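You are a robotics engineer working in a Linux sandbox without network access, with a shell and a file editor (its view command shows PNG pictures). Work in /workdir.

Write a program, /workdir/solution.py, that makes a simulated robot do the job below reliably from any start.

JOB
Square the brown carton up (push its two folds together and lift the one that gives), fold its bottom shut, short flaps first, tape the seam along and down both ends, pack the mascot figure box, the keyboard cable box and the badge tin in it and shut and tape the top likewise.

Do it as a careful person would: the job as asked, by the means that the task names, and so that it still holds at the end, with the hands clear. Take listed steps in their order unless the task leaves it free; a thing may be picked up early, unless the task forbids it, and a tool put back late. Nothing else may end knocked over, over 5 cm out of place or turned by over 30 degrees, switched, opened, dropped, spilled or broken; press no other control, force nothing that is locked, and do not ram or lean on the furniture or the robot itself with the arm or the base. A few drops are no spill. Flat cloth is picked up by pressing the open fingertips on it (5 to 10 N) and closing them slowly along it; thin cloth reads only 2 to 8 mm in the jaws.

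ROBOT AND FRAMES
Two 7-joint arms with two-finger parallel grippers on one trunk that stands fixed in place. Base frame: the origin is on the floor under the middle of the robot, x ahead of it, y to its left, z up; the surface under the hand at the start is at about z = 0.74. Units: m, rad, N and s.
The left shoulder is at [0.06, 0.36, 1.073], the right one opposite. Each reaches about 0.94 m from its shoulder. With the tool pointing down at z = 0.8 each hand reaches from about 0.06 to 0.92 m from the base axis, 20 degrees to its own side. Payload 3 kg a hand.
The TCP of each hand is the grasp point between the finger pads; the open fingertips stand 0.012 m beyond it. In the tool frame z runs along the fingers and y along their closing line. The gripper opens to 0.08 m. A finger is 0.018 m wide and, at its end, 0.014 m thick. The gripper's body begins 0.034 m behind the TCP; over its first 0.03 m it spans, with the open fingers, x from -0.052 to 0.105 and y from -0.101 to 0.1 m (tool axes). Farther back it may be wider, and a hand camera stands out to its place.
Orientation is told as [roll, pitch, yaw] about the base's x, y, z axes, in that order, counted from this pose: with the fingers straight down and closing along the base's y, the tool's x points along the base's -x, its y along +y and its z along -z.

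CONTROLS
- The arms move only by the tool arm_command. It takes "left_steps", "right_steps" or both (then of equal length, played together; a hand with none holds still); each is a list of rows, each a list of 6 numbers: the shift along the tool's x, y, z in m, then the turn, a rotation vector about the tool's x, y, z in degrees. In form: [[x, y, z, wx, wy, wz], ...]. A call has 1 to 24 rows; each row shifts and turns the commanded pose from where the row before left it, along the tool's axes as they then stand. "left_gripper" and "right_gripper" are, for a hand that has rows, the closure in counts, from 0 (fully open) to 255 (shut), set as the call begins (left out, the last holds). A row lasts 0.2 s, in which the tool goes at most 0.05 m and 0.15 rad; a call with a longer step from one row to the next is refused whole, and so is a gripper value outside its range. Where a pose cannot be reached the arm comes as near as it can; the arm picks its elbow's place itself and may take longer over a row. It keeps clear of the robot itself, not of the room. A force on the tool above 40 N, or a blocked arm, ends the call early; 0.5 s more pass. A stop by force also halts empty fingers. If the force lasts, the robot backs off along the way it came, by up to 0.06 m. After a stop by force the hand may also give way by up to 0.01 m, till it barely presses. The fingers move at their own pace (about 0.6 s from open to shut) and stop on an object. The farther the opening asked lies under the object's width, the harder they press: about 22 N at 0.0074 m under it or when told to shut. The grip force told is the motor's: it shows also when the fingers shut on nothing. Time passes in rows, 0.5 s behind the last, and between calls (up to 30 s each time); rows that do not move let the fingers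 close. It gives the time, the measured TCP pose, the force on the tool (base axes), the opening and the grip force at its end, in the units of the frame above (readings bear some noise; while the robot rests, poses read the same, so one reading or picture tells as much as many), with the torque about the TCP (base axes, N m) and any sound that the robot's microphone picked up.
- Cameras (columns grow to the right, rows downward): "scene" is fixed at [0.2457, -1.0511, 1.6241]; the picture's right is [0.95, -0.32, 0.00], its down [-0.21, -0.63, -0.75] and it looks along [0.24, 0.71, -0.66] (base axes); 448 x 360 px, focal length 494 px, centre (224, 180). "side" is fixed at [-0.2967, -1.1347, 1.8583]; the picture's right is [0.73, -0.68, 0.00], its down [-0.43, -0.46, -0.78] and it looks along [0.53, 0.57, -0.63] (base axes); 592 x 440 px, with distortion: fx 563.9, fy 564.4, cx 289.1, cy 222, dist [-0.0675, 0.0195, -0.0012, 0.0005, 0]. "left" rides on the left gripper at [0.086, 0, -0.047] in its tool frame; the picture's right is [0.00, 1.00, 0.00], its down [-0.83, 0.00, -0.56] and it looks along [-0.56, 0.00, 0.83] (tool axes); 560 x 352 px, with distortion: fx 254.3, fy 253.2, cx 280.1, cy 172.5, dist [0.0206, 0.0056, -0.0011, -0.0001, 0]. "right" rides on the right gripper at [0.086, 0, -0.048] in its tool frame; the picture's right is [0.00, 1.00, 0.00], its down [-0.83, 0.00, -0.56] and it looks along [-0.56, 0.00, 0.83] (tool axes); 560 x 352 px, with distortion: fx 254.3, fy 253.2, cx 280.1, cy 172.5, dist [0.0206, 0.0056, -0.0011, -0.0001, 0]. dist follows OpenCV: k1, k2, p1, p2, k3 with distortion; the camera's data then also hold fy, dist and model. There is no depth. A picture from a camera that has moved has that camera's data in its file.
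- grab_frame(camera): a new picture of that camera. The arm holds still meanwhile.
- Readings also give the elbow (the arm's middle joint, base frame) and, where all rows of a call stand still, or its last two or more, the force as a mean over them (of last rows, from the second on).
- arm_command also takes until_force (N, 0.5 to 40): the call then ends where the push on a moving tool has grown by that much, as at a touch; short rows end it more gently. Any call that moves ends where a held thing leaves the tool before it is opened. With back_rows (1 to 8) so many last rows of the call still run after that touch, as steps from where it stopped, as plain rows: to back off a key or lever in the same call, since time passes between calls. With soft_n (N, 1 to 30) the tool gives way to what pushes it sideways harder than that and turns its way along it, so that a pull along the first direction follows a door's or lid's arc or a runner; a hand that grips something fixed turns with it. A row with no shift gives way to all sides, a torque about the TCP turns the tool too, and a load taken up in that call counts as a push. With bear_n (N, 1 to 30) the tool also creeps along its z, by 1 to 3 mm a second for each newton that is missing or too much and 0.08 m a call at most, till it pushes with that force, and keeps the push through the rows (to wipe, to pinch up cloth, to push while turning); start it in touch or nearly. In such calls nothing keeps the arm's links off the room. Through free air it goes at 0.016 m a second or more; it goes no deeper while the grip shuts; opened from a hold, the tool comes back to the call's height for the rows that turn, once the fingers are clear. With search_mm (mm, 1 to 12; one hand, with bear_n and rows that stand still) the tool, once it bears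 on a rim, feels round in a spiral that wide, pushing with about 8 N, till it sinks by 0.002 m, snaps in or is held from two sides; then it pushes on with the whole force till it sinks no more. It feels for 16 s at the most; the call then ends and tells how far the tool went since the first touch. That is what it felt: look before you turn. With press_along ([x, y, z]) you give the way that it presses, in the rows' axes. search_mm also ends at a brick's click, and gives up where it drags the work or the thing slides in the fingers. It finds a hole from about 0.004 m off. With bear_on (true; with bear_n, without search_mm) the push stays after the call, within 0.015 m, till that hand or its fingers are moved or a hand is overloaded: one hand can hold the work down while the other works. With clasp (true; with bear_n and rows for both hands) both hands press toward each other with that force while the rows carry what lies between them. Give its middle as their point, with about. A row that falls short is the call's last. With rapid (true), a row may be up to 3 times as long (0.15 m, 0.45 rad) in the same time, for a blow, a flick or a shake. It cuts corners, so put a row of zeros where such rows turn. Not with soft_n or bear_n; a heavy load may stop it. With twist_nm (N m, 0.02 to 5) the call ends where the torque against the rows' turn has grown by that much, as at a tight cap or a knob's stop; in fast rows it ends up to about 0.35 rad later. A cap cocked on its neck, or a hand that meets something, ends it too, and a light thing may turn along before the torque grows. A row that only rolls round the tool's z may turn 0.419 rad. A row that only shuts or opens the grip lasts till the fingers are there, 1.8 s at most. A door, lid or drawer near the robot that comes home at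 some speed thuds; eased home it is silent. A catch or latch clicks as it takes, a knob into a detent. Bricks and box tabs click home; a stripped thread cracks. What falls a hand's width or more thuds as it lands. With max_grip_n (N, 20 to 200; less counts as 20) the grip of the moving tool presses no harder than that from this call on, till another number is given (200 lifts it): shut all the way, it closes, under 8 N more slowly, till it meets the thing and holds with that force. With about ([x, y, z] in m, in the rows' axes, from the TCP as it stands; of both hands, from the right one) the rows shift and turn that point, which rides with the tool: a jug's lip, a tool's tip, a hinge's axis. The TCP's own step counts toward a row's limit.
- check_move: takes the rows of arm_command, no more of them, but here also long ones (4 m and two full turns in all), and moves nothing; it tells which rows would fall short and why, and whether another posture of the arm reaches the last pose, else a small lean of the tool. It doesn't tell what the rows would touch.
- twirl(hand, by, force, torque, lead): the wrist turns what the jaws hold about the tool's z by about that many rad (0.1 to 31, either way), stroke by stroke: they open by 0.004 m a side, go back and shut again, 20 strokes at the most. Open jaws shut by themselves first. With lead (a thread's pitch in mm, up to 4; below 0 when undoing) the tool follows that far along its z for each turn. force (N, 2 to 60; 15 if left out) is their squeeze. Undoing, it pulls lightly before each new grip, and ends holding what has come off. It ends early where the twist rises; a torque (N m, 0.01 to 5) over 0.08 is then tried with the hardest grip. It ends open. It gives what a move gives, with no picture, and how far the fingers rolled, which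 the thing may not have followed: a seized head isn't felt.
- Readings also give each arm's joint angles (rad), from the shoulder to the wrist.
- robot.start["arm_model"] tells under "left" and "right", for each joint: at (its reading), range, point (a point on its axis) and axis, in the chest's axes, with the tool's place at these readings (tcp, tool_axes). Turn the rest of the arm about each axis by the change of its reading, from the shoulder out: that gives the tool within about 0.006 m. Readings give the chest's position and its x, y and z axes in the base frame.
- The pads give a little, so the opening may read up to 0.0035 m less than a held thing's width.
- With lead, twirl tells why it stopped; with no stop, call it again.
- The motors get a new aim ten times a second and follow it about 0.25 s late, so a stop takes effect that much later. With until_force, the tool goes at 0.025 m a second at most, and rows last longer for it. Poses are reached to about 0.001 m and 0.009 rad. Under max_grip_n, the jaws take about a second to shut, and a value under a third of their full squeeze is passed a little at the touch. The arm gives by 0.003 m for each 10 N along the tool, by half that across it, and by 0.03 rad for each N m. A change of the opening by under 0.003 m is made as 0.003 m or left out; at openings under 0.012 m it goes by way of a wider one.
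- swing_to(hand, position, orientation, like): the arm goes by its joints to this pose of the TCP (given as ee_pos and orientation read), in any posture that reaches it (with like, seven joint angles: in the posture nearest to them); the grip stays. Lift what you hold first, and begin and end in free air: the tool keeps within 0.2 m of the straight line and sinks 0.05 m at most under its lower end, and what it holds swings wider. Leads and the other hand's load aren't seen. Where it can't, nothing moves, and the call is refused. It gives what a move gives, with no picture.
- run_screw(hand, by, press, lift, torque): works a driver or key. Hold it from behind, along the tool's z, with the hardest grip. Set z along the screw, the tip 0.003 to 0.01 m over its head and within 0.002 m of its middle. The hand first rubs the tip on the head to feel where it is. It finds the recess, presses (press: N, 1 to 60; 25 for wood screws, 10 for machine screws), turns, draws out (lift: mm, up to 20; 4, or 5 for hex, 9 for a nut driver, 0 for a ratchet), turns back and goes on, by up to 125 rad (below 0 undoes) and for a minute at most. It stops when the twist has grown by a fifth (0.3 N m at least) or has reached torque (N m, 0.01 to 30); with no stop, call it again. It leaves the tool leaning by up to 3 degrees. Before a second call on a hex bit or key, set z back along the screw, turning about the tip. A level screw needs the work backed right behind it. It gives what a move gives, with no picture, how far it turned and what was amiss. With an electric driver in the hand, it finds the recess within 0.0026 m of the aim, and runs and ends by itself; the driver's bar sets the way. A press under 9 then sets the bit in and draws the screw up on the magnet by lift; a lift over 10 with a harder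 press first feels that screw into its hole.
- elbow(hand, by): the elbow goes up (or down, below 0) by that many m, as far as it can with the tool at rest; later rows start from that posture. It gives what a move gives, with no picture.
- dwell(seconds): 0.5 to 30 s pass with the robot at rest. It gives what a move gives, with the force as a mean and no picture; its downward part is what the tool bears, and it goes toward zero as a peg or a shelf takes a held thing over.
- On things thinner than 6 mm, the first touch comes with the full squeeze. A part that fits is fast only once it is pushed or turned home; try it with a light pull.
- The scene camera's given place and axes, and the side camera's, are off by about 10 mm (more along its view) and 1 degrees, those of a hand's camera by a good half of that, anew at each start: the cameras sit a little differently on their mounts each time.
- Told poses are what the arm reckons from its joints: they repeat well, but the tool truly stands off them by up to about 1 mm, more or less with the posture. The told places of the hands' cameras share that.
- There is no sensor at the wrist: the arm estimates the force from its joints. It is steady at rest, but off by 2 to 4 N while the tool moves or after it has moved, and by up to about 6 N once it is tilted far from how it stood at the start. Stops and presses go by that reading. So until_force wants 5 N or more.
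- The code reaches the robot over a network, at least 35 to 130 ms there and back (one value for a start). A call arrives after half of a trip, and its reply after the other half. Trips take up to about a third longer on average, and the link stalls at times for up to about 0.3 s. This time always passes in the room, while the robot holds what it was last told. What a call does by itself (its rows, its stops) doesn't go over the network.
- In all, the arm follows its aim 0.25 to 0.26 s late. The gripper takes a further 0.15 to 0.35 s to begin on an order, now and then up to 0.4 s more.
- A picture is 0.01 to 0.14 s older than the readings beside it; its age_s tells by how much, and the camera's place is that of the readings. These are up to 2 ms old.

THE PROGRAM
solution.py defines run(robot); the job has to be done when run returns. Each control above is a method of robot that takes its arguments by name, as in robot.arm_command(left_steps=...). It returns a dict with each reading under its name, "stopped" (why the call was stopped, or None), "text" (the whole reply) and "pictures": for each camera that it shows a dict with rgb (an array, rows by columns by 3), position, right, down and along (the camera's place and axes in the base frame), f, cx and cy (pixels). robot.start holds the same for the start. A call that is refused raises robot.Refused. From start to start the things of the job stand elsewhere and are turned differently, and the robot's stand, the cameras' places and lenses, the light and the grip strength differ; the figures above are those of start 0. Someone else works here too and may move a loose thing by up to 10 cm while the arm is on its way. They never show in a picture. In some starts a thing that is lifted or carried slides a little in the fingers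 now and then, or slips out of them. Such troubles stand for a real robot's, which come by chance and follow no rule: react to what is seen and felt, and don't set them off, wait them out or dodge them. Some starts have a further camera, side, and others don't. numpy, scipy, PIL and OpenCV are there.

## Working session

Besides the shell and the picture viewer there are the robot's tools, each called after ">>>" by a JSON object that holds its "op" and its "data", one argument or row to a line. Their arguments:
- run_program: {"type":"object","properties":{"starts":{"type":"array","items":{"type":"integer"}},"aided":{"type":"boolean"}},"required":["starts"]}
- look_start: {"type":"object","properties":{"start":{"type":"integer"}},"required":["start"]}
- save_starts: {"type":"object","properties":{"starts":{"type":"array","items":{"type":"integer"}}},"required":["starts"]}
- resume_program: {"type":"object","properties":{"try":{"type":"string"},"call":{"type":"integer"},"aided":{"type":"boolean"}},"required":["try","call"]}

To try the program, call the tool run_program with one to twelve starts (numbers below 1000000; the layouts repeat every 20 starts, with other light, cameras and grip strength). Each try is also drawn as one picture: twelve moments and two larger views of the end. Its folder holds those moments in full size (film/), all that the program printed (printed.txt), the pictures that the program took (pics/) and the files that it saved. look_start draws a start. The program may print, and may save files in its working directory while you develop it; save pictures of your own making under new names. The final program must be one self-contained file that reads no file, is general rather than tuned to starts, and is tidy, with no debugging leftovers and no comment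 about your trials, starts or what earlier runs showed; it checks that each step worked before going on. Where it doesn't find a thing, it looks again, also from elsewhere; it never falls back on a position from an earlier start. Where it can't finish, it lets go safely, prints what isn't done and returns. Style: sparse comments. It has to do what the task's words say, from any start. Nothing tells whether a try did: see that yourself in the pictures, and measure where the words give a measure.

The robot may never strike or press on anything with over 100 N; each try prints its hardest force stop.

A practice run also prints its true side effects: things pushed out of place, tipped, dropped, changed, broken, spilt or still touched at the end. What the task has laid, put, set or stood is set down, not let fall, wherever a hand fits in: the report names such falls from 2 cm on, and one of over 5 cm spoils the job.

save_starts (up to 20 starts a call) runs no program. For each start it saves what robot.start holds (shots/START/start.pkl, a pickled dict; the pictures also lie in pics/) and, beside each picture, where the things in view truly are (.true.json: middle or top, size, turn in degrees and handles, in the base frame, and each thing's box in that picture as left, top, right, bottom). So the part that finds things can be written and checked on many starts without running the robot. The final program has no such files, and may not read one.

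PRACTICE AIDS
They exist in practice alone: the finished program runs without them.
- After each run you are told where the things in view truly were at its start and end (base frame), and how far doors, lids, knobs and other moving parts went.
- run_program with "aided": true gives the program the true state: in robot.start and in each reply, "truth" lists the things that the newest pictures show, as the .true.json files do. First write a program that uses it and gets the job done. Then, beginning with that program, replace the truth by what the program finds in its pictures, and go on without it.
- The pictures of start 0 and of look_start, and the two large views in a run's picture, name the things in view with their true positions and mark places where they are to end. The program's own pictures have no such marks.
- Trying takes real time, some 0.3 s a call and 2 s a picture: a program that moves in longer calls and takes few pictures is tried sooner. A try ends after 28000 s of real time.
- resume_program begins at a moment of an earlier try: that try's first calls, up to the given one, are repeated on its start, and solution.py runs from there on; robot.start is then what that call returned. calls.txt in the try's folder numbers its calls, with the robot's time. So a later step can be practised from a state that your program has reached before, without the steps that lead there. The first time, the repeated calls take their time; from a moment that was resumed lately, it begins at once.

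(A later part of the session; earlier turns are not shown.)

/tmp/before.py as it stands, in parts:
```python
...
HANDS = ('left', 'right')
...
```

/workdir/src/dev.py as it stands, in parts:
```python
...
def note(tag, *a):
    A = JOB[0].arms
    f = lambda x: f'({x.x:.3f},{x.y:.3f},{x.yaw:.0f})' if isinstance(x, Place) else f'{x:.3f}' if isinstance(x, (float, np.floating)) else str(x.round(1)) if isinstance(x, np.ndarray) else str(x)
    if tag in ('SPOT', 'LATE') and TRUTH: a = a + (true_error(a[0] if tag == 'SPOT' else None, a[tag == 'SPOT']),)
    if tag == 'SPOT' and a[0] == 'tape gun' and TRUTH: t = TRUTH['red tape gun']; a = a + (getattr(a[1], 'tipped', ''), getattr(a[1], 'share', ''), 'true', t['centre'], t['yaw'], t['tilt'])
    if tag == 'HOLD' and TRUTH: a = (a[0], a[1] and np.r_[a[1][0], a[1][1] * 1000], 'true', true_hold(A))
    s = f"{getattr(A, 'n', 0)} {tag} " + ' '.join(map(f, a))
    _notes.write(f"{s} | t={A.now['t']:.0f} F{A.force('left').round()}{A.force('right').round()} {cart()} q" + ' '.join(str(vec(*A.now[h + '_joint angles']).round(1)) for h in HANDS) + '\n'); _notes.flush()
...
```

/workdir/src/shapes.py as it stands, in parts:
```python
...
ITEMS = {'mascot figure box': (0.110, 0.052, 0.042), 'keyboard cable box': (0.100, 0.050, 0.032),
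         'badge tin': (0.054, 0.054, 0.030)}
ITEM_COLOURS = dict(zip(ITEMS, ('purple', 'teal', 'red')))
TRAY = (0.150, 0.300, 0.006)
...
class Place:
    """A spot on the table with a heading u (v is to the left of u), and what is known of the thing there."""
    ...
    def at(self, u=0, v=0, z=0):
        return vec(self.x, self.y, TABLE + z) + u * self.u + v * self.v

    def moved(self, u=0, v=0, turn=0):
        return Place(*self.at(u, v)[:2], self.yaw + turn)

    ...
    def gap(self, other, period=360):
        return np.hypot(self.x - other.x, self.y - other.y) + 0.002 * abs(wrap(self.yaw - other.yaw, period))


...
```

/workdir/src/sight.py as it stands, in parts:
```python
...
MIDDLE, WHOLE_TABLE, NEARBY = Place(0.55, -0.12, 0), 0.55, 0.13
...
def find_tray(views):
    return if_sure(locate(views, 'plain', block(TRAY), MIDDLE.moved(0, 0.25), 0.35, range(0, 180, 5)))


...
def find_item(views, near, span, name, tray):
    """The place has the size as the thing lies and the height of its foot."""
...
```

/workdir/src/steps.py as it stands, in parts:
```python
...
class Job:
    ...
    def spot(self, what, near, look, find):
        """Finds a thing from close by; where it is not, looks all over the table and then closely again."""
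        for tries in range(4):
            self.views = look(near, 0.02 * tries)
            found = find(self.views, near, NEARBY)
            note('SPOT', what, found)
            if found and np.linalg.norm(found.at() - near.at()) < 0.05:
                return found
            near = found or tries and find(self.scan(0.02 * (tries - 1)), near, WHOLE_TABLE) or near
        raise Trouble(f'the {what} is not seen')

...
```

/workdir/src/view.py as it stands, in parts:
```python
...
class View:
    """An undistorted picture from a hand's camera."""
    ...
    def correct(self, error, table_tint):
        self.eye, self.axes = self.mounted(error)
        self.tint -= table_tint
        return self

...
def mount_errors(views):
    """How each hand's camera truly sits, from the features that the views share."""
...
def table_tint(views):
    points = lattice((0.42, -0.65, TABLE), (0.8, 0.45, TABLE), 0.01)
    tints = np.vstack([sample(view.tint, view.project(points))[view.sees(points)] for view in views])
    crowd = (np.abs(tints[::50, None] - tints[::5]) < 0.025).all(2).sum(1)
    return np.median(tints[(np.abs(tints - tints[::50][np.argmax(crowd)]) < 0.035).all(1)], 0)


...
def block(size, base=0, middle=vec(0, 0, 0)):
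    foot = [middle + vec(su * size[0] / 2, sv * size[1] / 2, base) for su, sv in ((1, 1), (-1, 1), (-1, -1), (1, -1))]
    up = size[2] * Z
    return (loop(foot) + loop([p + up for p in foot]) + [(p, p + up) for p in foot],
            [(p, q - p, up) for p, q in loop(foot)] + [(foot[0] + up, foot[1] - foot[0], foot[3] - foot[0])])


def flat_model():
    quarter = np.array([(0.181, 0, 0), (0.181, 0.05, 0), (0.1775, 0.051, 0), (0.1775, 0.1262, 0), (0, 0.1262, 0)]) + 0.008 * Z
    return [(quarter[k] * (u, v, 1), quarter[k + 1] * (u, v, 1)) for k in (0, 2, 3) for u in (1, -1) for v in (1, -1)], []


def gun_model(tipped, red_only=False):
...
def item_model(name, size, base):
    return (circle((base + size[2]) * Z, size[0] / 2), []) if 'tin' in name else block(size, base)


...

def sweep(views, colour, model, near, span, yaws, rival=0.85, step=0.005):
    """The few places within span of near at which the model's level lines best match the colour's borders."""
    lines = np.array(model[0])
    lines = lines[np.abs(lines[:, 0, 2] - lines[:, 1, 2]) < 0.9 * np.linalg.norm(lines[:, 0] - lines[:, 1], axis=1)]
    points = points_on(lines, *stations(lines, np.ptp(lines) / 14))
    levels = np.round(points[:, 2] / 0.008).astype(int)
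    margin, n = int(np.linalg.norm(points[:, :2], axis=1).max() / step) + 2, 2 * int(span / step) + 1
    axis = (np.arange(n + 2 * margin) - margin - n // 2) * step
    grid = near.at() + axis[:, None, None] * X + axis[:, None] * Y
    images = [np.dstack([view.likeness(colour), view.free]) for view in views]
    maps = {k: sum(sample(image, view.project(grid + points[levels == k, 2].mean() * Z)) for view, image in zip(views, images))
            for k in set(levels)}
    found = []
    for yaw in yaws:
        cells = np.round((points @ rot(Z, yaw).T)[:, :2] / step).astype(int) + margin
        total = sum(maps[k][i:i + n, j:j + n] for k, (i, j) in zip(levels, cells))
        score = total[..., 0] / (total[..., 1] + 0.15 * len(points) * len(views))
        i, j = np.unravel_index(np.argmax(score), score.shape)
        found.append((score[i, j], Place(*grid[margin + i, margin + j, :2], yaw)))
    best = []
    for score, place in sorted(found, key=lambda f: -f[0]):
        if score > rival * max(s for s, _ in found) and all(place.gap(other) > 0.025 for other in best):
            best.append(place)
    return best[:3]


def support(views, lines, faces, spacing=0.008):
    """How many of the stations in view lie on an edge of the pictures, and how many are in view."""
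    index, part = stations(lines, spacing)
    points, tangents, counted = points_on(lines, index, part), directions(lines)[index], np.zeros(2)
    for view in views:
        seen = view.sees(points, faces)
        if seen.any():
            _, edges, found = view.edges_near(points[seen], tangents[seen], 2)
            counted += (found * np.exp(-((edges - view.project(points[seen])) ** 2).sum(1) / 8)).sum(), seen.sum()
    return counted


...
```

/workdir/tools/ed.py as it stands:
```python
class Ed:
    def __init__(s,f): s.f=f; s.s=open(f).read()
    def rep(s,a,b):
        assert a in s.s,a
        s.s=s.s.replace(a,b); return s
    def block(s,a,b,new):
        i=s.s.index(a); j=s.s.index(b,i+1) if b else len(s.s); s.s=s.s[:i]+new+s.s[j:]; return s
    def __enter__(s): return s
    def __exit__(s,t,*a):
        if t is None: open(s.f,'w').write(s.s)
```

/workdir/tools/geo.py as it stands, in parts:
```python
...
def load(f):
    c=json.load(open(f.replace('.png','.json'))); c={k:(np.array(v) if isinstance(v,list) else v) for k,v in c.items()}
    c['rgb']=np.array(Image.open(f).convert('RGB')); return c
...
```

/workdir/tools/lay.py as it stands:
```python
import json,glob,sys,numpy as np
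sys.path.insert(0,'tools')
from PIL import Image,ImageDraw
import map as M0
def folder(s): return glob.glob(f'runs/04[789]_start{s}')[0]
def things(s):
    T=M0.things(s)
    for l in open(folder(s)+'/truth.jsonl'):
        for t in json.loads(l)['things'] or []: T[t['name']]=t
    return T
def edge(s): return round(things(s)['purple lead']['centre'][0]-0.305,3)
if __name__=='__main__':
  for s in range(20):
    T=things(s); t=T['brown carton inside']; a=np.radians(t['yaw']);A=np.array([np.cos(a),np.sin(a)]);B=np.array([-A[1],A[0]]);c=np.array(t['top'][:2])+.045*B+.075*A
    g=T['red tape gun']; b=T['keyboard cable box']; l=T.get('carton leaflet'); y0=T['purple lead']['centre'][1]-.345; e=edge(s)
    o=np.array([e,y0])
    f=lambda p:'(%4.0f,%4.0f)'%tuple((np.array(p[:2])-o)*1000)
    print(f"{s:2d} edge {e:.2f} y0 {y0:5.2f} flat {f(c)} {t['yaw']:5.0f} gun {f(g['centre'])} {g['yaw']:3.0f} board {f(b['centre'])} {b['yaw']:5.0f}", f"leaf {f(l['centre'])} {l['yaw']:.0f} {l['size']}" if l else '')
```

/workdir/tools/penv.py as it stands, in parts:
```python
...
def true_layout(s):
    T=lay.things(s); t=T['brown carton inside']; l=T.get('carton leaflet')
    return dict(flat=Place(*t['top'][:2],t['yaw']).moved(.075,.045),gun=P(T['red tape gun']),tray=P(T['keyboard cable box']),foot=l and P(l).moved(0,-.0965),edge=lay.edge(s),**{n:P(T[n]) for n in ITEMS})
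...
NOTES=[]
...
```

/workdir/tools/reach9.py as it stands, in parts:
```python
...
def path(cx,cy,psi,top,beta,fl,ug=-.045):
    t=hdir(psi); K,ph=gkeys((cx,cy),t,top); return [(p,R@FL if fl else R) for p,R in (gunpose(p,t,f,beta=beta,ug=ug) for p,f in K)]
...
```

```bash
cd /workdir; cat tools/penv.py; cat tools/env.py; ls tools; python3 - <<'P'
from PIL import Image
import glob
fs=sorted(glob.glob('runs/087_start121/pics/0[01]*_left.png'))[1:5]+sorted(glob.glob('runs/087_start121/pics/00[1-9]*_right.png'))[:2]
print(fs)
W=Image.new('RGB',(560*3,352*2))
for k,f in enumerate(fs): W.paste(Image.open(f),((k%3)*560,(k//3)*352))
W.save('v/a.png')
P
```

```text
import sys,os,pickle,time; sys.path.insert(0,'tools')
from data import *
def note(*a): pass
for f in ('base','shapes','view','sight'):
    if os.path.exists(f'src/{f}.py'): exec(compile(open(f'src/{f}.py').read(),f'src/{f}.py','exec'))
np.set_printoptions(precision=2,suppress=True,linewidth=170)
def survey_run(s): return Run(os.path.basename(glob.glob(f'runs/04[789]_start{s}')[0]))
def raw_views(R,ks): return [View(R.cam(k),R.picture(k),getattr(R,"widths",{}).get(k,.08)) for k in ks]
import lay
def P(t): return Place(*t['centre'][:2],t['yaw'])
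def true_layout(s):
    T=lay.things(s); t=T['brown carton inside']; l=T.get('carton leaflet')
    return dict(flat=Place(*t['top'][:2],t['yaw']).moved(.075,.045),gun=P(T['red tape gun']),tray=P(T['keyboard cable box']),foot=l and P(l).moved(0,-.0965),edge=lay.edge(s),**{n:P(T[n]) for n in ITEMS})
def mounted_views(R,ks,e=None):
    e=e or pickle.load(open(R.d+'/mount.pkl','rb')); V=raw_views(R,ks)
    for v in V: v.eye,v.axes=v.mounted(e[v.hand])
    return V
NOTES=[]
def note(*a): NOTES.append(a)
class Data(Run):
    def __init__(s,name):
        Run.__init__(s,name); V=raw_views(s,sorted(s.files)[:10]); f=s.d+'/mount.pkl'
        if not os.path.exists(f): pickle.dump(mount_errors(V),open(f,'wb'))
        s.e=pickle.load(open(f,'rb')); s.tt={h:table_tint([v for v in V if v.hand==h]) for h in HANDS}
    def views(s,ks):
        V=raw_views(s,ks)
        for v in V: v.correct(s.e[v.hand],s.tt[v.hand])
        return V
def err(p,t,per=360):
    if t is None or p is None: return 'n/a'
    d=p.at()-t.at(); return f'{d@t.u*1000:4.1f},{d@t.v*1000:4.1f},{wrap(p.yaw-t.yaw,per):4.1f}'
def draw(v,lines,faces):
    im=v.rgb.copy(); i,p=stations(lines,.004); P=points_on(lines,i,p); q=np.round(v.project(P[v.sees(P,faces)])).astype(int); im[q[:,1],q[:,0]]=(0,255,255); return im
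def draw(v,lines,faces,pad=25,scale=2):
    i,p=stations(lines,.006); P=points_on(lines,i,p); s=v.sees(P,faces); P=P[s]; q=v.project(P)
    _,e,f=v.edges_near(P,directions(lines)[i][s],2); good=f&(np.linalg.norm(e-q,axis=1)<1.5)
    im=cv2.resize(v.rgb,None,fx=scale,fy=scale,interpolation=cv2.INTER_CUBIC); Q=np.round((q+.5)*scale-.5).astype(int)
    for (x,y),g in zip(Q,good): im[y:y+2,x:x+2]=(0,255,255) if g else (255,0,255)
    lo=np.maximum(Q.min(0)-pad,0); hi=Q.max(0)+pad; return im[lo[1]:hi[1],lo[0]:hi[0]]
import sys,pickle,json,glob; sys.path.insert(0,'tools')
exec(open('src/base.py').read()+open('src/shapes.py').read()+open('src/view.py').read()+open('src/sight.py').read()+open('src/steps.py').read()); Rot=Rotation
exec(open('exp/kin.py').read()); np.set_printoptions(precision=2,suppress=True,linewidth=170)
ST=pickle.load(open('shots/15/start.pkl','rb')); ARM={h:Arm(ST,h) for h in HANDS}
at.py
ba0.py
base.py
botsheet.py
clear.py
corner.py
crop.py
data.py
e1.py
e2.py
e3.py
ed.py
emu.py
endsheet.py
env.py
evbox.py
evgun.py
evitem.py
g.sh
g0.py
g1.py
geo.py
grabs.py
gunq.py
gunq2.py
gunq3.py
gunq4.py
homes.json
homes.py
ik1.py
ik2.py
last.py
lay.py
map.py
mm.sh
mock.py
mont.py
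moves.py
n.sh
penv.py
plan0.py
q.sh
r11.py
reach.py
reach10.py
reach2.py
reach3.py
reach4.py
reach5.py
reach6.py
reach7.py
reach8.py
reach9.py
res.sh
s.sh
sc1.py
sc10.py
sc11.py
sc12.py
sc13.py
sc14.py
sc2.py
sc3.py
sc4.py
sc5.py
sc6.py
sc7.py
sc8.py
sc9.py
w.sh
['runs/087_start121/pics/005_left.png', 'runs/087_start121/pics/009_left.png', 'runs/087_start121/pics/012_left.png', 'runs/087_start121/pics/016_left.png', 'runs/087_start121/pics/006_right.png']
```

View /workdir/v/a.png

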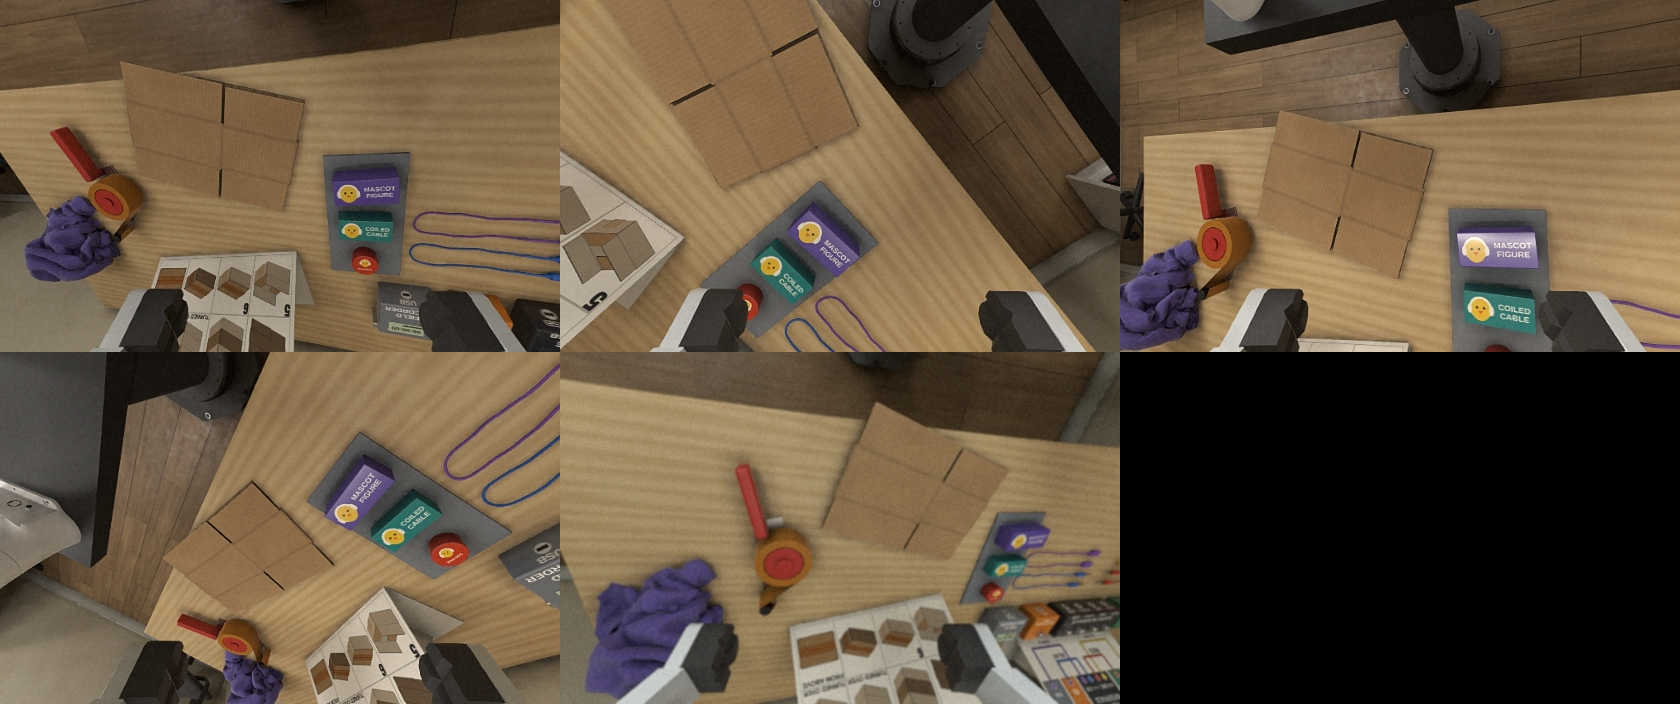

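```bash
cd /workdir; cat tools/evitem.py; cat tools/data.py; ls runs | sed 's/_start.*//' | uniq -c | tail -22; du -sh runs; df -h . | tail -1
```

```text
exec(open('tools/penv.py').read())
import json
for d in sorted(glob.glob('runs/07[46]_*')):
    D=Data(os.path.basename(d)); out=[]
    tray=find_tray(D.views(sorted(D.files)[:10]))
    jobs=[(n,sorted(D.files)[:10],MIDDLE,WHOLE_TABLE,'S') for n in list(ITEMS)[:2]]; last=None
    for kind,a,b,near,found in D.looks:
        if kind in list(ITEMS)[:2] or kind=='late' and near and 'size' in near and near['size'][0]>.06:
            name=kind if kind!='late' else last; last=name
            jobs.append((name,[max(k for k in D.files if k<=b)],Place(near['x'],near['y'],near['yaw']),NEARBY,kind[0]))
    for name,ks,near,span,tag in jobs:
        NOTES.clear(); f=find_item(D.views(ks),near,span,name,tray); sh=[n[2] for n in NOTES if n[0]=='share'][1::2]
        t=next((D.truth[k][name] for k in ks if name in D.truth[k]),None)
        bad=f is None or t and (f.size!=ITEMS[name])!=(t['tilt']>45)
        out.append(f"{tag}{name[0]} {sh[0]:.2f}/{sh[1]:.2f}{' BAD' if bad else ''}")
    print(d[5:],*out,sep=' | ',flush=True)
import glob,json,os,cv2,numpy as np
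class Run:
    def __init__(s,name):
        s.d='runs/'+name if os.path.isdir('runs/'+name) else glob.glob('runs/'+name+'*')[0]
        fs=sorted(glob.glob(s.d+'/pics/*.png'),key=lambda f:int(os.path.basename(f).split('_')[0])); s.log=[json.loads(l) for l in open(s.d+'/truth.jsonl')]
        s.log=[dict(l,k=l.get('k',i)) for i,l in enumerate(s.log)]
        ks=[l['k'] for l in s.log]; s.files=dict(zip(ks,fs[len(fs)-len(ks):])); s.truth={l['k']:{t['name']:t for t in l['things'] or []} for l in s.log}
        s.widths={l["k"]:l["w"] for l in s.log if "w" in l}
        s.looks=[json.loads(l) for l in open(s.d+'/looks.jsonl')] if os.path.exists(s.d+'/looks.jsonl') else []
    def cam(s,k): return s.files[k].split('_')[-1][:-4]
    def picture(s,k):
        f=s.files[k]; c=json.load(open(f[:-4]+'.json')); c['rgb']=cv2.imread(f)[...,::-1].copy(); return c
def sheet(ims,cols,scale=1,out='v/a.png',flip=True,labels=None):
    o=[]
    for k,i in enumerate(ims):
        i=np.ascontiguousarray(i[...,::-1] if i.ndim==3 else np.dstack([i]*3)).astype(np.uint8)
        if flip: i=cv2.rotate(i,cv2.ROTATE_180)
        if scale!=1: i=cv2.resize(i,None,fx=scale,fy=scale,interpolation=cv2.INTER_AREA if scale<1 else cv2.INTER_CUBIC)
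        if labels: cv2.putText(i,str(labels[k]),(4,14),0,.5,(255,255,255))
        o.append(i)
    h,w=max(i.shape[0] for i in o),max(i.shape[1] for i in o); o=[np.pad(i,((0,h-i.shape[0]),(0,w-i.shape[1]),(0,0))) for i in o]
    o+=[o[0]*0]*(-len(o)%cols); cv2.imwrite(out,np.vstack([np.hstack(o[i:i+cols]) for i in range(0,len(o),cols)]))
      1 066
      1 067
      1 068
      1 069
      1 070
      5 071
      1 072
      6 073
     10 074
      1 075
     10 076
     12 077
     12 078
     10 079
      1 080
      1 081
      1 082
      1 083
      1 084
     12 085
     12 086
      4 087
4.2G	runs
/dev/vda        252G  5.6G   76G   7% /
```

```bash
cd /workdir; cat > tools/evsurvey.py <<'P'
exec(open('tools/penv.py').read())
import re
class Plain:
    def __init__(s,d):
        s.d=d; fs=sorted([f for f in glob.glob(d+'/pics/*.png') if not os.path.basename(f).startswith('000_')],key=lambda f:int(os.path.basename(f).split('_')[0]))
        s.fs=fs
    def pic(s,f):
        c=json.load(open(f[:-4]+'.json')); c['rgb']=cv2.imread(f)[...,::-1].copy(); return View(f.split('_')[-1][:-4],c)
def survey_views(d):
    p=Plain(d); fs=p.fs
    # the first picture of the right hand may be numbered low
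    V=[p.pic(f) for f in fs[:10]]
    f=d+'/mount2.pkl'
    if not os.path.exists(f): pickle.dump(mount_errors(V),open(f,'wb'))
    e=pickle.load(open(f,'rb')); tt={h:table_tint([v for v in V if v.hand==h]) for h in HANDS}
    return [v.correct(e[v.hand],tt[v.hand]) for v in V]
if __name__=='__main__':
  for pat in sys.argv[1:]:
    for d in sorted(glob.glob('runs/'+pat)):
        s=int(d.split('start')[1]); L=true_layout(s%20); V=survey_views(d); t0=time.time()
        tray=find_tray(V); out=[]
        for n in ITEMS:
            if os.environ.get('TIN') and 'tin' not in n: continue
            NOTES.clear(); f=find_item(V,MIDDLE,WHOLE_TABLE,n,tray)
            out.append(f"{n[0]} {f.share:.2f} {np.linalg.norm(f.at()-L[n].at())*1000:.0f}" if f else n[0]+' NONE '+str([round(x[2],2) for x in NOTES]))
        print(d[5:],*out,f'{time.time()-t0:.1f}s',sep=' | ',flush=True)
P
ls runs/086_start121/pics | head -30; TIN=1 python3 tools/evsurvey.py '08[567]_*'
```

```text
000_left.json
000_left.png
000_right.json
000_right.png
000_scene.json
000_scene.png
000_side.json
000_side.png
006_left.json
006_left.png
007_right.json
007_right.png
009_left.json
009_left.png
010_right.json
010_right.png
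012_left.json
012_left.png
013_right.json
013_right.png
016_left.json
016_left.png
017_right.json
017_right.png
019_left.json
019_left.png
020_right.json
020_right.png
025_left.json
025_left.png
085_start100 | b 0.84 2 | 1.2s
085_start101 | b 0.87 1 | 1.1s
085_start102 | b 0.87 1 | 1.0s
085_start103 | b 0.88 1 | 1.2s
085_start104 | b 0.85 1 | 1.3s
085_start105 | b 0.85 1 | 1.2s
085_start106 | b 0.86 1 | 1.3s
085_start107 | b 0.88 1 | 0.8s
085_start108 | b 0.86 1 | 0.7s
085_start109 | b 0.88 2 | 1.3s
085_start110 | b 0.88 2 | 0.8s
085_start111 | b 0.85 1 | 0.7s
086_start112 | b 0.88 1 | 1.1s
086_start113 | b 0.88 0 | 1.0s
086_start114 | b 0.85 2 | 1.1s
086_start115 | b 0.85 1 | 1.4s
086_start116 | b 0.88 4 | 1.1s
086_start117 | b 0.87 1 | 1.1s
086_start118 | b 0.87 0 | 1.4s
086_start119 | b 0.90 1 | 1.2s
086_start120 | b 0.87 0 | 1.2s
086_start121 | b NONE [np.float64(0.57), np.float64(0.59)] | 1.0s
086_start122 | b 0.86 1 | 1.1s
086_start123 | b 0.89 1 | 0.7s
087_start114 | b 0.83 1 | 0.9s
087_start117 | b 0.86 0 | 1.0s
087_start118 | b 0.87 2 | 1.0s
087_start121 | b 0.61 666 | 1.0s
```

```bash
cd /workdir; python3 - <<'P'
import sys; sys.path.insert(0,'tools')
from ed import Ed
with Ed('src/view.py') as e:
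    e.rep("""        i, j = np.unravel_index(np.argmax(score), score.shape)
        found.append((score[i, j], Place(*grid[margin + i, margin + j, :2], yaw)))
    best = []
    for score, place in sorted(found, key=lambda f: -f[0]):
        if score > rival * max(s for s, _ in found) and all(place.gap(other) > 0.025 for other in best):
            best.append(place)
    return best[:3]
""","""        peaks = np.argwhere((score == cv2.dilate(score, np.ones((11, 11)))) & (score > rival * score.max()))
        found += [(score[i, j], Place(*grid[margin + i, margin + j, :2], yaw)) for i, j in peaks[:20]]
    found.sort(key=lambda f: -f[0])
    note('peaks', [(round(float(s), 2), round(p.x, 2), round(p.y, 2)) for s, p in found[:5]])
    best = []
    for score, place in found:
        if len(best) < 3 and score > rival * found[0][0] and all(place.gap(other) > 0.025 for other in best):
            best.append(place)
    return best
""")
P
cat > /tmp/t.py <<'P'
__name__='x'
exec(open('tools/evsurvey.py').read())
for d in sorted(glob.glob('runs/08[567]_*')):
    s=int(d.split('start')[1]); L=true_layout(s%20); V=survey_views(d); NOTES.clear()
    sweep(V,'red',item_model('badge tin',ITEMS['badge tin'],.006),MIDDLE,WHOLE_TABLE,[0],.4)
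    print(d[5:],round(L['badge tin'].x,2),round(L['badge tin'].y,2),NOTES[0][1])
P
python3 /tmp/t.py
```

```text
085_start100 0.48 0.19 [(0.61, np.float64(0.48), np.float64(0.19)), (0.46, np.float64(0.57), np.float64(-0.52)), (0.44, np.float64(0.49), np.float64(-0.54)), (0.43, np.float64(0.41), np.float64(-0.55)), (0.37, np.float64(0.52), np.float64(-0.53))]
085_start101 0.8 0.2 [(0.54, np.float64(0.8), np.float64(0.2)), (0.47, np.float64(0.58), np.float64(-0.43)), (0.46, np.float64(0.5), np.float64(-0.45)), (0.46, np.float64(0.66), np.float64(-0.41)), (0.41, np.float64(0.62), np.float64(-0.42))]
085_start102 0.51 0.12 [(0.53, np.float64(0.51), np.float64(0.12)), (0.47, np.float64(0.32), np.float64(-0.46)), (0.46, np.float64(0.46), np.float64(-0.4)), (0.44, np.float64(0.38), np.float64(-0.44))]
085_start103 0.42 0.12 [(0.65, np.float64(0.42), np.float64(0.12)), (0.47, np.float64(0.43), np.float64(-0.48)), (0.46, np.float64(0.6), np.float64(-0.47)), (0.45, np.float64(0.5), np.float64(-0.48)), (0.38, np.float64(0.55), np.float64(-0.47))]
085_start104 0.32 0.13 [(0.62, np.float64(0.33), np.float64(0.13)), (0.47, np.float64(0.46), np.float64(-0.45)), (0.46, np.float64(0.31), np.float64(-0.47)), (0.45, np.float64(0.38), np.float64(-0.46))]
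085_start105 0.35 0.26 [(0.6, np.float64(0.35), np.float64(0.26)), (0.44, np.float64(0.5), np.float64(-0.48)), (0.44, np.float64(0.42), np.float64(-0.5)), (0.42, np.float64(0.35), np.float64(-0.5)), (0.38, np.float64(0.46), np.float64(-0.49))]
085_start106 0.55 0.07 [(0.57, np.float64(0.55), np.float64(0.08)), (0.47, np.float64(0.66), np.float64(-0.53)), (0.45, np.float64(0.49), np.float64(-0.57)), (0.45, np.float64(0.56), np.float64(-0.54)), (0.39, np.float64(0.61), np.float64(-0.52))]
085_start107 0.39 0.04 [(0.58, np.float64(0.4), np.float64(0.05)), (0.46, np.float64(0.56), np.float64(-0.54)), (0.43, np.float64(0.41), np.float64(-0.6)), (0.42, np.float64(0.48), np.float64(-0.57)), (0.42, np.float64(0.45), np.float64(-0.59))]
085_start108 0.48 0.12 [(0.58, np.float64(0.48), np.float64(0.12)), (0.46, np.float64(0.55), np.float64(-0.5)), (0.45, np.float64(0.46), np.float64(-0.5)), (0.44, np.float64(0.39), np.float64(-0.5)), (0.37, np.float64(0.5), np.float64(-0.5))]
085_start109 0.4 0.07 [(0.62, np.float64(0.4), np.float64(0.06)), (0.45, np.float64(0.57), np.float64(-0.53)), (0.45, np.float64(0.48), np.float64(-0.54)), (0.41, np.float64(0.4), np.float64(-0.54)), (0.38, np.float64(0.52), np.float64(-0.53))]
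085_start110 0.51 0.19 [(0.56, np.float64(0.52), np.float64(0.19)), (0.46, np.float64(0.6), np.float64(-0.37)), (0.45, np.float64(0.44), np.float64(-0.4)), (0.44, np.float64(0.52), np.float64(-0.39)), (0.39, np.float64(0.56), np.float64(-0.38))]
085_start111 0.51 0.18 [(0.52, np.float64(0.5), np.float64(0.18)), (0.47, np.float64(0.61), np.float64(-0.42)), (0.45, np.float64(0.45), np.float64(-0.44)), (0.45, np.float64(0.52), np.float64(-0.43)), (0.39, np.float64(0.56), np.float64(-0.42))]
086_start112 0.32 0.05 [(0.56, np.float64(0.32), np.float64(0.06)), (0.45, np.float64(0.46), np.float64(-0.53)), (0.42, np.float64(0.38), np.float64(-0.54)), (0.41, np.float64(0.31), np.float64(-0.55)), (0.38, np.float64(0.41), np.float64(-0.54))]
086_start113 0.48 0.12 [(0.58, np.float64(0.48), np.float64(0.12)), (0.49, np.float64(0.59), np.float64(-0.43)), (0.46, np.float64(0.43), np.float64(-0.46)), (0.46, np.float64(0.5), np.float64(-0.44)), (0.39, np.float64(0.54), np.float64(-0.44))]
086_start114 0.48 0.14 [(0.57, np.float64(0.48), np.float64(0.14)), (0.46, np.float64(0.66), np.float64(-0.48)), (0.45, np.float64(0.49), np.float64(-0.5)), (0.44, np.float64(0.57), np.float64(-0.49)), (0.38, np.float64(0.61), np.float64(-0.48))]
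086_start115 0.43 0.04 [(0.58, np.float64(0.43), np.float64(0.04)), (0.47, np.float64(0.31), np.float64(-0.5)), (0.46, np.float64(0.46), np.float64(-0.5)), (0.44, np.float64(0.38), np.float64(-0.5))]
086_start116 0.67 0.19 [(0.56, np.float64(0.66), np.float64(0.19)), (0.46, np.float64(0.37), np.float64(-0.4)), (0.46, np.float64(0.52), np.float64(-0.36)), (0.43, np.float64(0.42), np.float64(-0.38)), (0.38, np.float64(0.47), np.float64(-0.37))]
086_start117 0.54 0.24 [(0.55, np.float64(0.54), np.float64(0.24)), (0.46, np.float64(0.59), np.float64(-0.5)), (0.45, np.float64(0.43), np.float64(-0.5)), (0.45, np.float64(0.5), np.float64(-0.5)), (0.37, np.float64(0.55), np.float64(-0.5))]
086_start118 0.47 0.32 [(0.58, np.float64(0.47), np.float64(0.32)), (0.48, np.float64(0.57), np.float64(-0.4)), (0.44, np.float64(0.4), np.float64(-0.42)), (0.44, np.float64(0.48), np.float64(-0.42)), (0.38, np.float64(0.52), np.float64(-0.4))]
086_start119 0.45 0.11 [(0.64, np.float64(0.45), np.float64(0.12)), (0.46, np.float64(0.57), np.float64(-0.46)), (0.45, np.float64(0.41), np.float64(-0.48)), (0.45, np.float64(0.49), np.float64(-0.47)), (0.38, np.float64(0.52), np.float64(-0.46))]
086_start120 0.48 0.19 [(0.61, np.float64(0.48), np.float64(0.2)), (0.46, np.float64(0.57), np.float64(-0.52)), (0.43, np.float64(0.49), np.float64(-0.54)), (0.41, np.float64(0.44), np.float64(-0.56)), (0.38, np.float64(0.52), np.float64(-0.52))]
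086_start121 0.8 0.2 [(0.47, np.float64(0.57), np.float64(-0.43)), (0.47, np.float64(0.8), np.float64(0.2)), (0.46, np.float64(0.66), np.float64(-0.4)), (0.46, np.float64(0.5), np.float64(-0.44)), (0.41, np.float64(0.62), np.float64(-0.42))]
086_start122 0.51 0.12 [(0.5, np.float64(0.51), np.float64(0.12)), (0.47, np.float64(0.32), np.float64(-0.45)), (0.45, np.float64(0.46), np.float64(-0.4)), (0.45, np.float64(0.38), np.float64(-0.44)), (0.38, np.float64(0.42), np.float64(-0.42))]
086_start123 0.42 0.12 [(0.64, np.float64(0.42), np.float64(0.12)), (0.46, np.float64(0.59), np.float64(-0.46)), (0.46, np.float64(0.43), np.float64(-0.48)), (0.45, np.float64(0.51), np.float64(-0.48)), (0.37, np.float64(0.55), np.float64(-0.47))]
087_start114 0.48 0.14 [(0.56, np.float64(0.48), np.float64(0.14)), (0.48, np.float64(0.66), np.float64(-0.48)), (0.45, np.float64(0.57), np.float64(-0.48)), (0.45, np.float64(0.49), np.float64(-0.5)), (0.38, np.float64(0.61), np.float64(-0.48))]
087_start117 0.54 0.24 [(0.55, np.float64(0.54), np.float64(0.24)), (0.47, np.float64(0.6), np.float64(-0.5)), (0.45, np.float64(0.43), np.float64(-0.5)), (0.45, np.float64(0.5), np.float64(-0.5)), (0.37, np.float64(0.55), np.float64(-0.5))]
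087_start118 0.47 0.32 [(0.6, np.float64(0.46), np.float64(0.32)), (0.46, np.float64(0.57), np.float64(-0.4)), (0.46, np.float64(0.4), np.float64(-0.43)), (0.44, np.float64(0.48), np.float64(-0.42)), (0.37, np.float64(0.52), np.float64(-0.4))]
087_start121 0.8 0.2 [(0.47, np.float64(0.57), np.float64(-0.43)), (0.47, np.float64(0.8), np.float64(0.2)), (0.46, np.float64(0.5), np.float64(-0.44)), (0.45, np.float64(0.66), np.float64(-0.4)), (0.41, np.float64(0.62), np.float64(-0.42))]
```

```bash
cd /workdir; cat > /tmp/t.py <<'P'
__name__='x'
exec(open('tools/evsurvey.py').read())
src=open('src/view.py').read(); a=src.index('def sweep'); b=src.index('def support')
exec(src[a:b].replace("    best = []\n","    return found\n    best = []\n"))
for d in sorted(glob.glob('runs/08[56]_*')):
    s=int(d.split('start')[1]); L=true_layout(s%20); V=survey_views(d); out=[]
    for key,col,model,yaws in [(n,ITEM_COLOURS[n],item_model(n,ITEMS[n],.006),range(0,180,6)) for n in list(ITEMS)[:2]]+[('flat','brown',flat_model(),range(0,180,4)),('tray','plain',block(TRAY),range(0,180,5)),('gun','red',gun_model(0,True),range(-180,180,5))]:
        F=sweep(V,col,model,MIDDLE if key!='tray' else MIDDLE.moved(0,.25),WHOLE_TABLE if key!='tray' else .35,yaws,.5)
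        t=L[key]; dist=lambda p: np.linalg.norm(p.at()-t.at())
        good=max([s for s,p in F if dist(p)<.03],default=0); bad=max([(s,p) for s,p in F if dist(p)>.07],key=lambda f:f[0],default=(0,t))
        out.append(f'{key[:4]} {good:.2f}/{bad[0]:.2f}')
    print(d[5:],*out,sep=' | ',flush=True)
P
python3 /tmp/t.py
```

```text
085_start100 | masc 0.59/0.42 | keyb 0.56/0.00 | flat 0.62/0.52 | tray 0.64/0.58 | gun 0.60/0.37
085_start101 | masc 0.62/0.46 | keyb 0.58/0.00 | flat 0.65/0.48 | tray 0.60/0.47 | gun 0.64/0.37
085_start102 | masc 0.54/0.46 | keyb 0.59/0.00 | flat 0.62/0.49 | tray 0.58/0.56 | gun 0.64/0.40
085_start103 | masc 0.58/0.46 | keyb 0.61/0.00 | flat 0.70/0.51 | tray 0.61/0.55 | gun 0.62/0.39
085_start104 | masc 0.57/0.45 | keyb 0.61/0.00 | flat 0.64/0.49 | tray 0.58/0.57 | gun 0.60/0.37
085_start105 | masc 0.57/0.44 | keyb 0.55/0.00 | flat 0.69/0.49 | tray 0.56/0.54 | gun 0.61/0.38
085_start106 | masc 0.56/0.40 | keyb 0.59/0.00 | flat 0.64/0.47 | tray 0.57/0.50 | gun 0.60/0.39
085_start107 | masc 0.60/0.32 | keyb 0.62/0.00 | flat 0.58/0.48 | tray 0.62/0.53 | gun 0.59/0.38
085_start108 | masc 0.54/0.43 | keyb 0.59/0.00 | flat 0.70/0.50 | tray 0.60/0.55 | gun 0.67/0.43
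085_start109 | masc 0.59/0.40 | keyb 0.65/0.00 | flat 0.66/0.49 | tray 0.64/0.58 | gun 0.63/0.37
085_start110 | masc 0.46/0.47 | keyb 0.53/0.00 | flat 0.70/0.50 | tray 0.58/0.58 | gun 0.64/0.36
085_start111 | masc 0.55/0.47 | keyb 0.56/0.00 | flat 0.72/0.46 | tray 0.57/0.46 | gun 0.63/0.36
086_start112 | masc 0.60/0.44 | keyb 0.61/0.00 | flat 0.65/0.48 | tray 0.59/0.54 | gun 0.56/0.36
086_start113 | masc 0.51/0.48 | keyb 0.56/0.00 | flat 0.66/0.51 | tray 0.70/0.55 | gun 0.59/0.37
086_start114 | masc 0.57/0.42 | keyb 0.56/0.00 | flat 0.64/0.48 | tray 0.59/0.48 | gun 0.59/0.36
086_start115 | masc 0.51/0.41 | keyb 0.58/0.00 | flat 0.67/0.46 | tray 0.59/0.55 | gun 0.60/0.37
086_start116 | masc 0.59/0.48 | keyb 0.58/0.00 | flat 0.66/0.47 | tray 0.59/0.56 | gun 0.65/0.37
086_start117 | masc 0.58/0.42 | keyb 0.49/0.00 | flat 0.69/0.53 | tray 0.66/0.56 | gun 0.63/0.39
086_start118 | masc 0.56/0.48 | keyb 0.51/0.00 | flat 0.65/0.53 | tray 0.57/0.56 | gun 0.59/0.38
086_start119 | masc 0.50/0.46 | keyb 0.55/0.00 | flat 0.65/0.53 | tray 0.66/0.56 | gun 0.61/0.40
086_start120 | masc 0.58/0.42 | keyb 0.54/0.00 | flat 0.62/0.51 | tray 0.65/0.58 | gun 0.55/0.36
086_start121 | masc 0.62/0.45 | keyb 0.57/0.00 | flat 0.65/0.46 | tray 0.59/0.48 | gun 0.66/0.37
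086_start122 | masc 0.54/0.47 | keyb 0.55/0.00 | flat 0.60/0.48 | tray 0.61/0.56 | gun 0.63/0.40
086_start123 | masc 0.58/0.45 | keyb 0.60/0.00 | flat 0.70/0.50 | tray 0.60/0.53 | gun 0.61/0.39
```

```bash
cd /workdir; python3 - <<'P'
import sys; sys.path.insert(0,'tools')
from ed import Ed
with Ed('src/view.py') as e:
    e.rep("""    found.sort(key=lambda f: -f[0])
    note('peaks', [(round(float(s), 2), round(p.x, 2), round(p.y, 2)) for s, p in found[:5]])
    best = []
    for score, place in found:
        if len(best) < 3 and score > rival * found[0][0] and all(place.gap(other) > 0.025 for other in best):
            best.append(place)
    return best
""","""    found.sort(key=lambda f: -f[0])
    best = []
    for score, place in found[:400]:
        close = [other for other in best if np.linalg.norm(place.at() - other.at()) < 0.07]
        if score > rival * found[0][0] and len(close) < 3 and all(place.gap(other) > 0.025 for other in close):
            best.append(place)
    return best[:3 if span < 0.2 else 10]
""")
P
python3 - <<'P'
import json,glob,collections
S=collections.defaultdict(list)
for d in glob.glob('/workdir/runs/0[78]*/looks.jsonl'):
    for l in open(d):
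        k,a,b,near,f=json.loads(l)
        if f and 'share' in f and 'size' in f: S[tuple(f['size'])].append(round(f['share'],2))
for k,v in S.items(): print(k,len(v),sorted(v)[:14])
P
cat tools/evgun.py; python3 tools/evsurvey.py '08[567]_*'
```

```text
exec(open('tools/penv.py').read())
import re
for s in map(int,sys.argv[1:]):
    D=Data(f'078_start{s}'); seen=set(); prev=None
    for l in open(D.d+'/notes.txt'):
        m=re.match(r'(\d+) SPOT tape gun .*true (\[.*?\]) (\S+) (\d+)',l)
        if not m: continue
        k,c,yaw,tilt=int(m[1]),eval(m[2]),float(m[3]),int(m[4]); v=D.views([k])[0]
        a=v.eye+v.axes[:,2]*(TABLE-v.eye[2])/v.axes[2,2]; key=(tuple(c),round(a[0]/.03),round(a[1]/.03))
        if key in seen or (tilt==0 and abs(yaw-8)<12 and len(seen)>1): continue
        seen.add(key); NOTES.clear(); t=time.time(); f=find_gun([v],Place(*a[:2],8),NEARBY)
        e=f and f'{f.tipped} {(f.x-c[0])*1e3:.0f},{(f.y-c[1])*1e3:.0f},{wrap(f.yaw+21.7*f.tipped/90-yaw):.0f}'
        print(s,k,f'off{np.hypot(*(a-c)[:2]):.2f} yaw{yaw:.0f} tilt{tilt}',' '.join(f'{max([n[2]*min(1,.4+n[3]) for n in NOTES if n[1]==q],default=0):.2f}' for q in (0,90,180)),e,f'{time.time()-t:.0f}s')
085_start100 | m 0.87 2 | k 0.84 1 | b 0.84 2 | 6.3s
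085_start101 | m 0.89 2 | k 0.87 2 | b 0.87 1 | 5.8s
085_start102 | m 0.86 1 | k 0.85 1 | b 0.87 1 | 6.3s
085_start103 | m 0.89 1 | k 0.93 1 | b 0.88 1 | 4.7s
085_start104 | m 0.90 1 | k 0.90 1 | b 0.85 1 | 4.4s
085_start105 | m 0.85 1 | k 0.83 1 | b 0.85 1 | 4.0s
085_start106 | m 0.86 0 | k 0.90 1 | b 0.86 1 | 3.7s
085_start107 | m 0.90 2 | k 0.91 1 | b 0.88 1 | 3.7s
085_start108 | m 0.87 0 | k 0.91 0 | b 0.86 1 | 5.3s
085_start109 | m 0.90 2 | k 0.92 2 | b 0.88 2 | 6.3s
085_start110 | m 0.82 1 | k 0.83 1 | b 0.88 2 | 8.0s
085_start111 | m 0.88 1 | k 0.93 0 | b 0.85 1 | 6.6s
086_start112 | m 0.91 2 | k 0.89 1 | b 0.88 1 | 6.3s
086_start113 | m 0.85 1 | k 0.89 2 | b 0.88 0 | 7.1s
086_start114 | m 0.87 3 | k 0.91 2 | b 0.85 2 | 4.1s
086_start115 | m 0.87 2 | k 0.85 1 | b 0.85 1 | 4.0s
086_start116 | m 0.91 3 | k 0.90 3 | b 0.88 4 | 4.4s
086_start117 | m 0.90 1 | k 0.87 1 | b 0.87 1 | 5.0s
086_start118 | m 0.88 2 | k 0.87 1 | b 0.87 0 | 4.1s
086_start119 | m 0.88 0 | k 0.89 0 | b 0.90 1 | 5.5s
086_start120 | m 0.87 2 | k 0.83 2 | b 0.87 0 | 5.8s
086_start121 | m 0.89 3 | k 0.88 4 | b 0.83 5 | 4.9s
086_start122 | m 0.88 1 | k 0.85 1 | b 0.86 1 | 6.1s
086_start123 | m 0.89 1 | k 0.91 1 | b 0.89 1 | 5.0s
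087_start114 | m 0.86 2 | k 0.91 2 | b 0.83 1 | 5.2s
087_start117 | m 0.90 0 | k 0.87 1 | b 0.86 0 | 5.2s
087_start118 | m 0.88 3 | k 0.87 2 | b 0.87 2 | 5.6s
087_start121 | m 0.89 3 | k 0.87 3 | b 0.86 5 | 5.2sTraceback (most recent call last):
  File "<stdin>", line 5, in <module>
ValueError: not enough values to unpack (expected 5, got 4)
```

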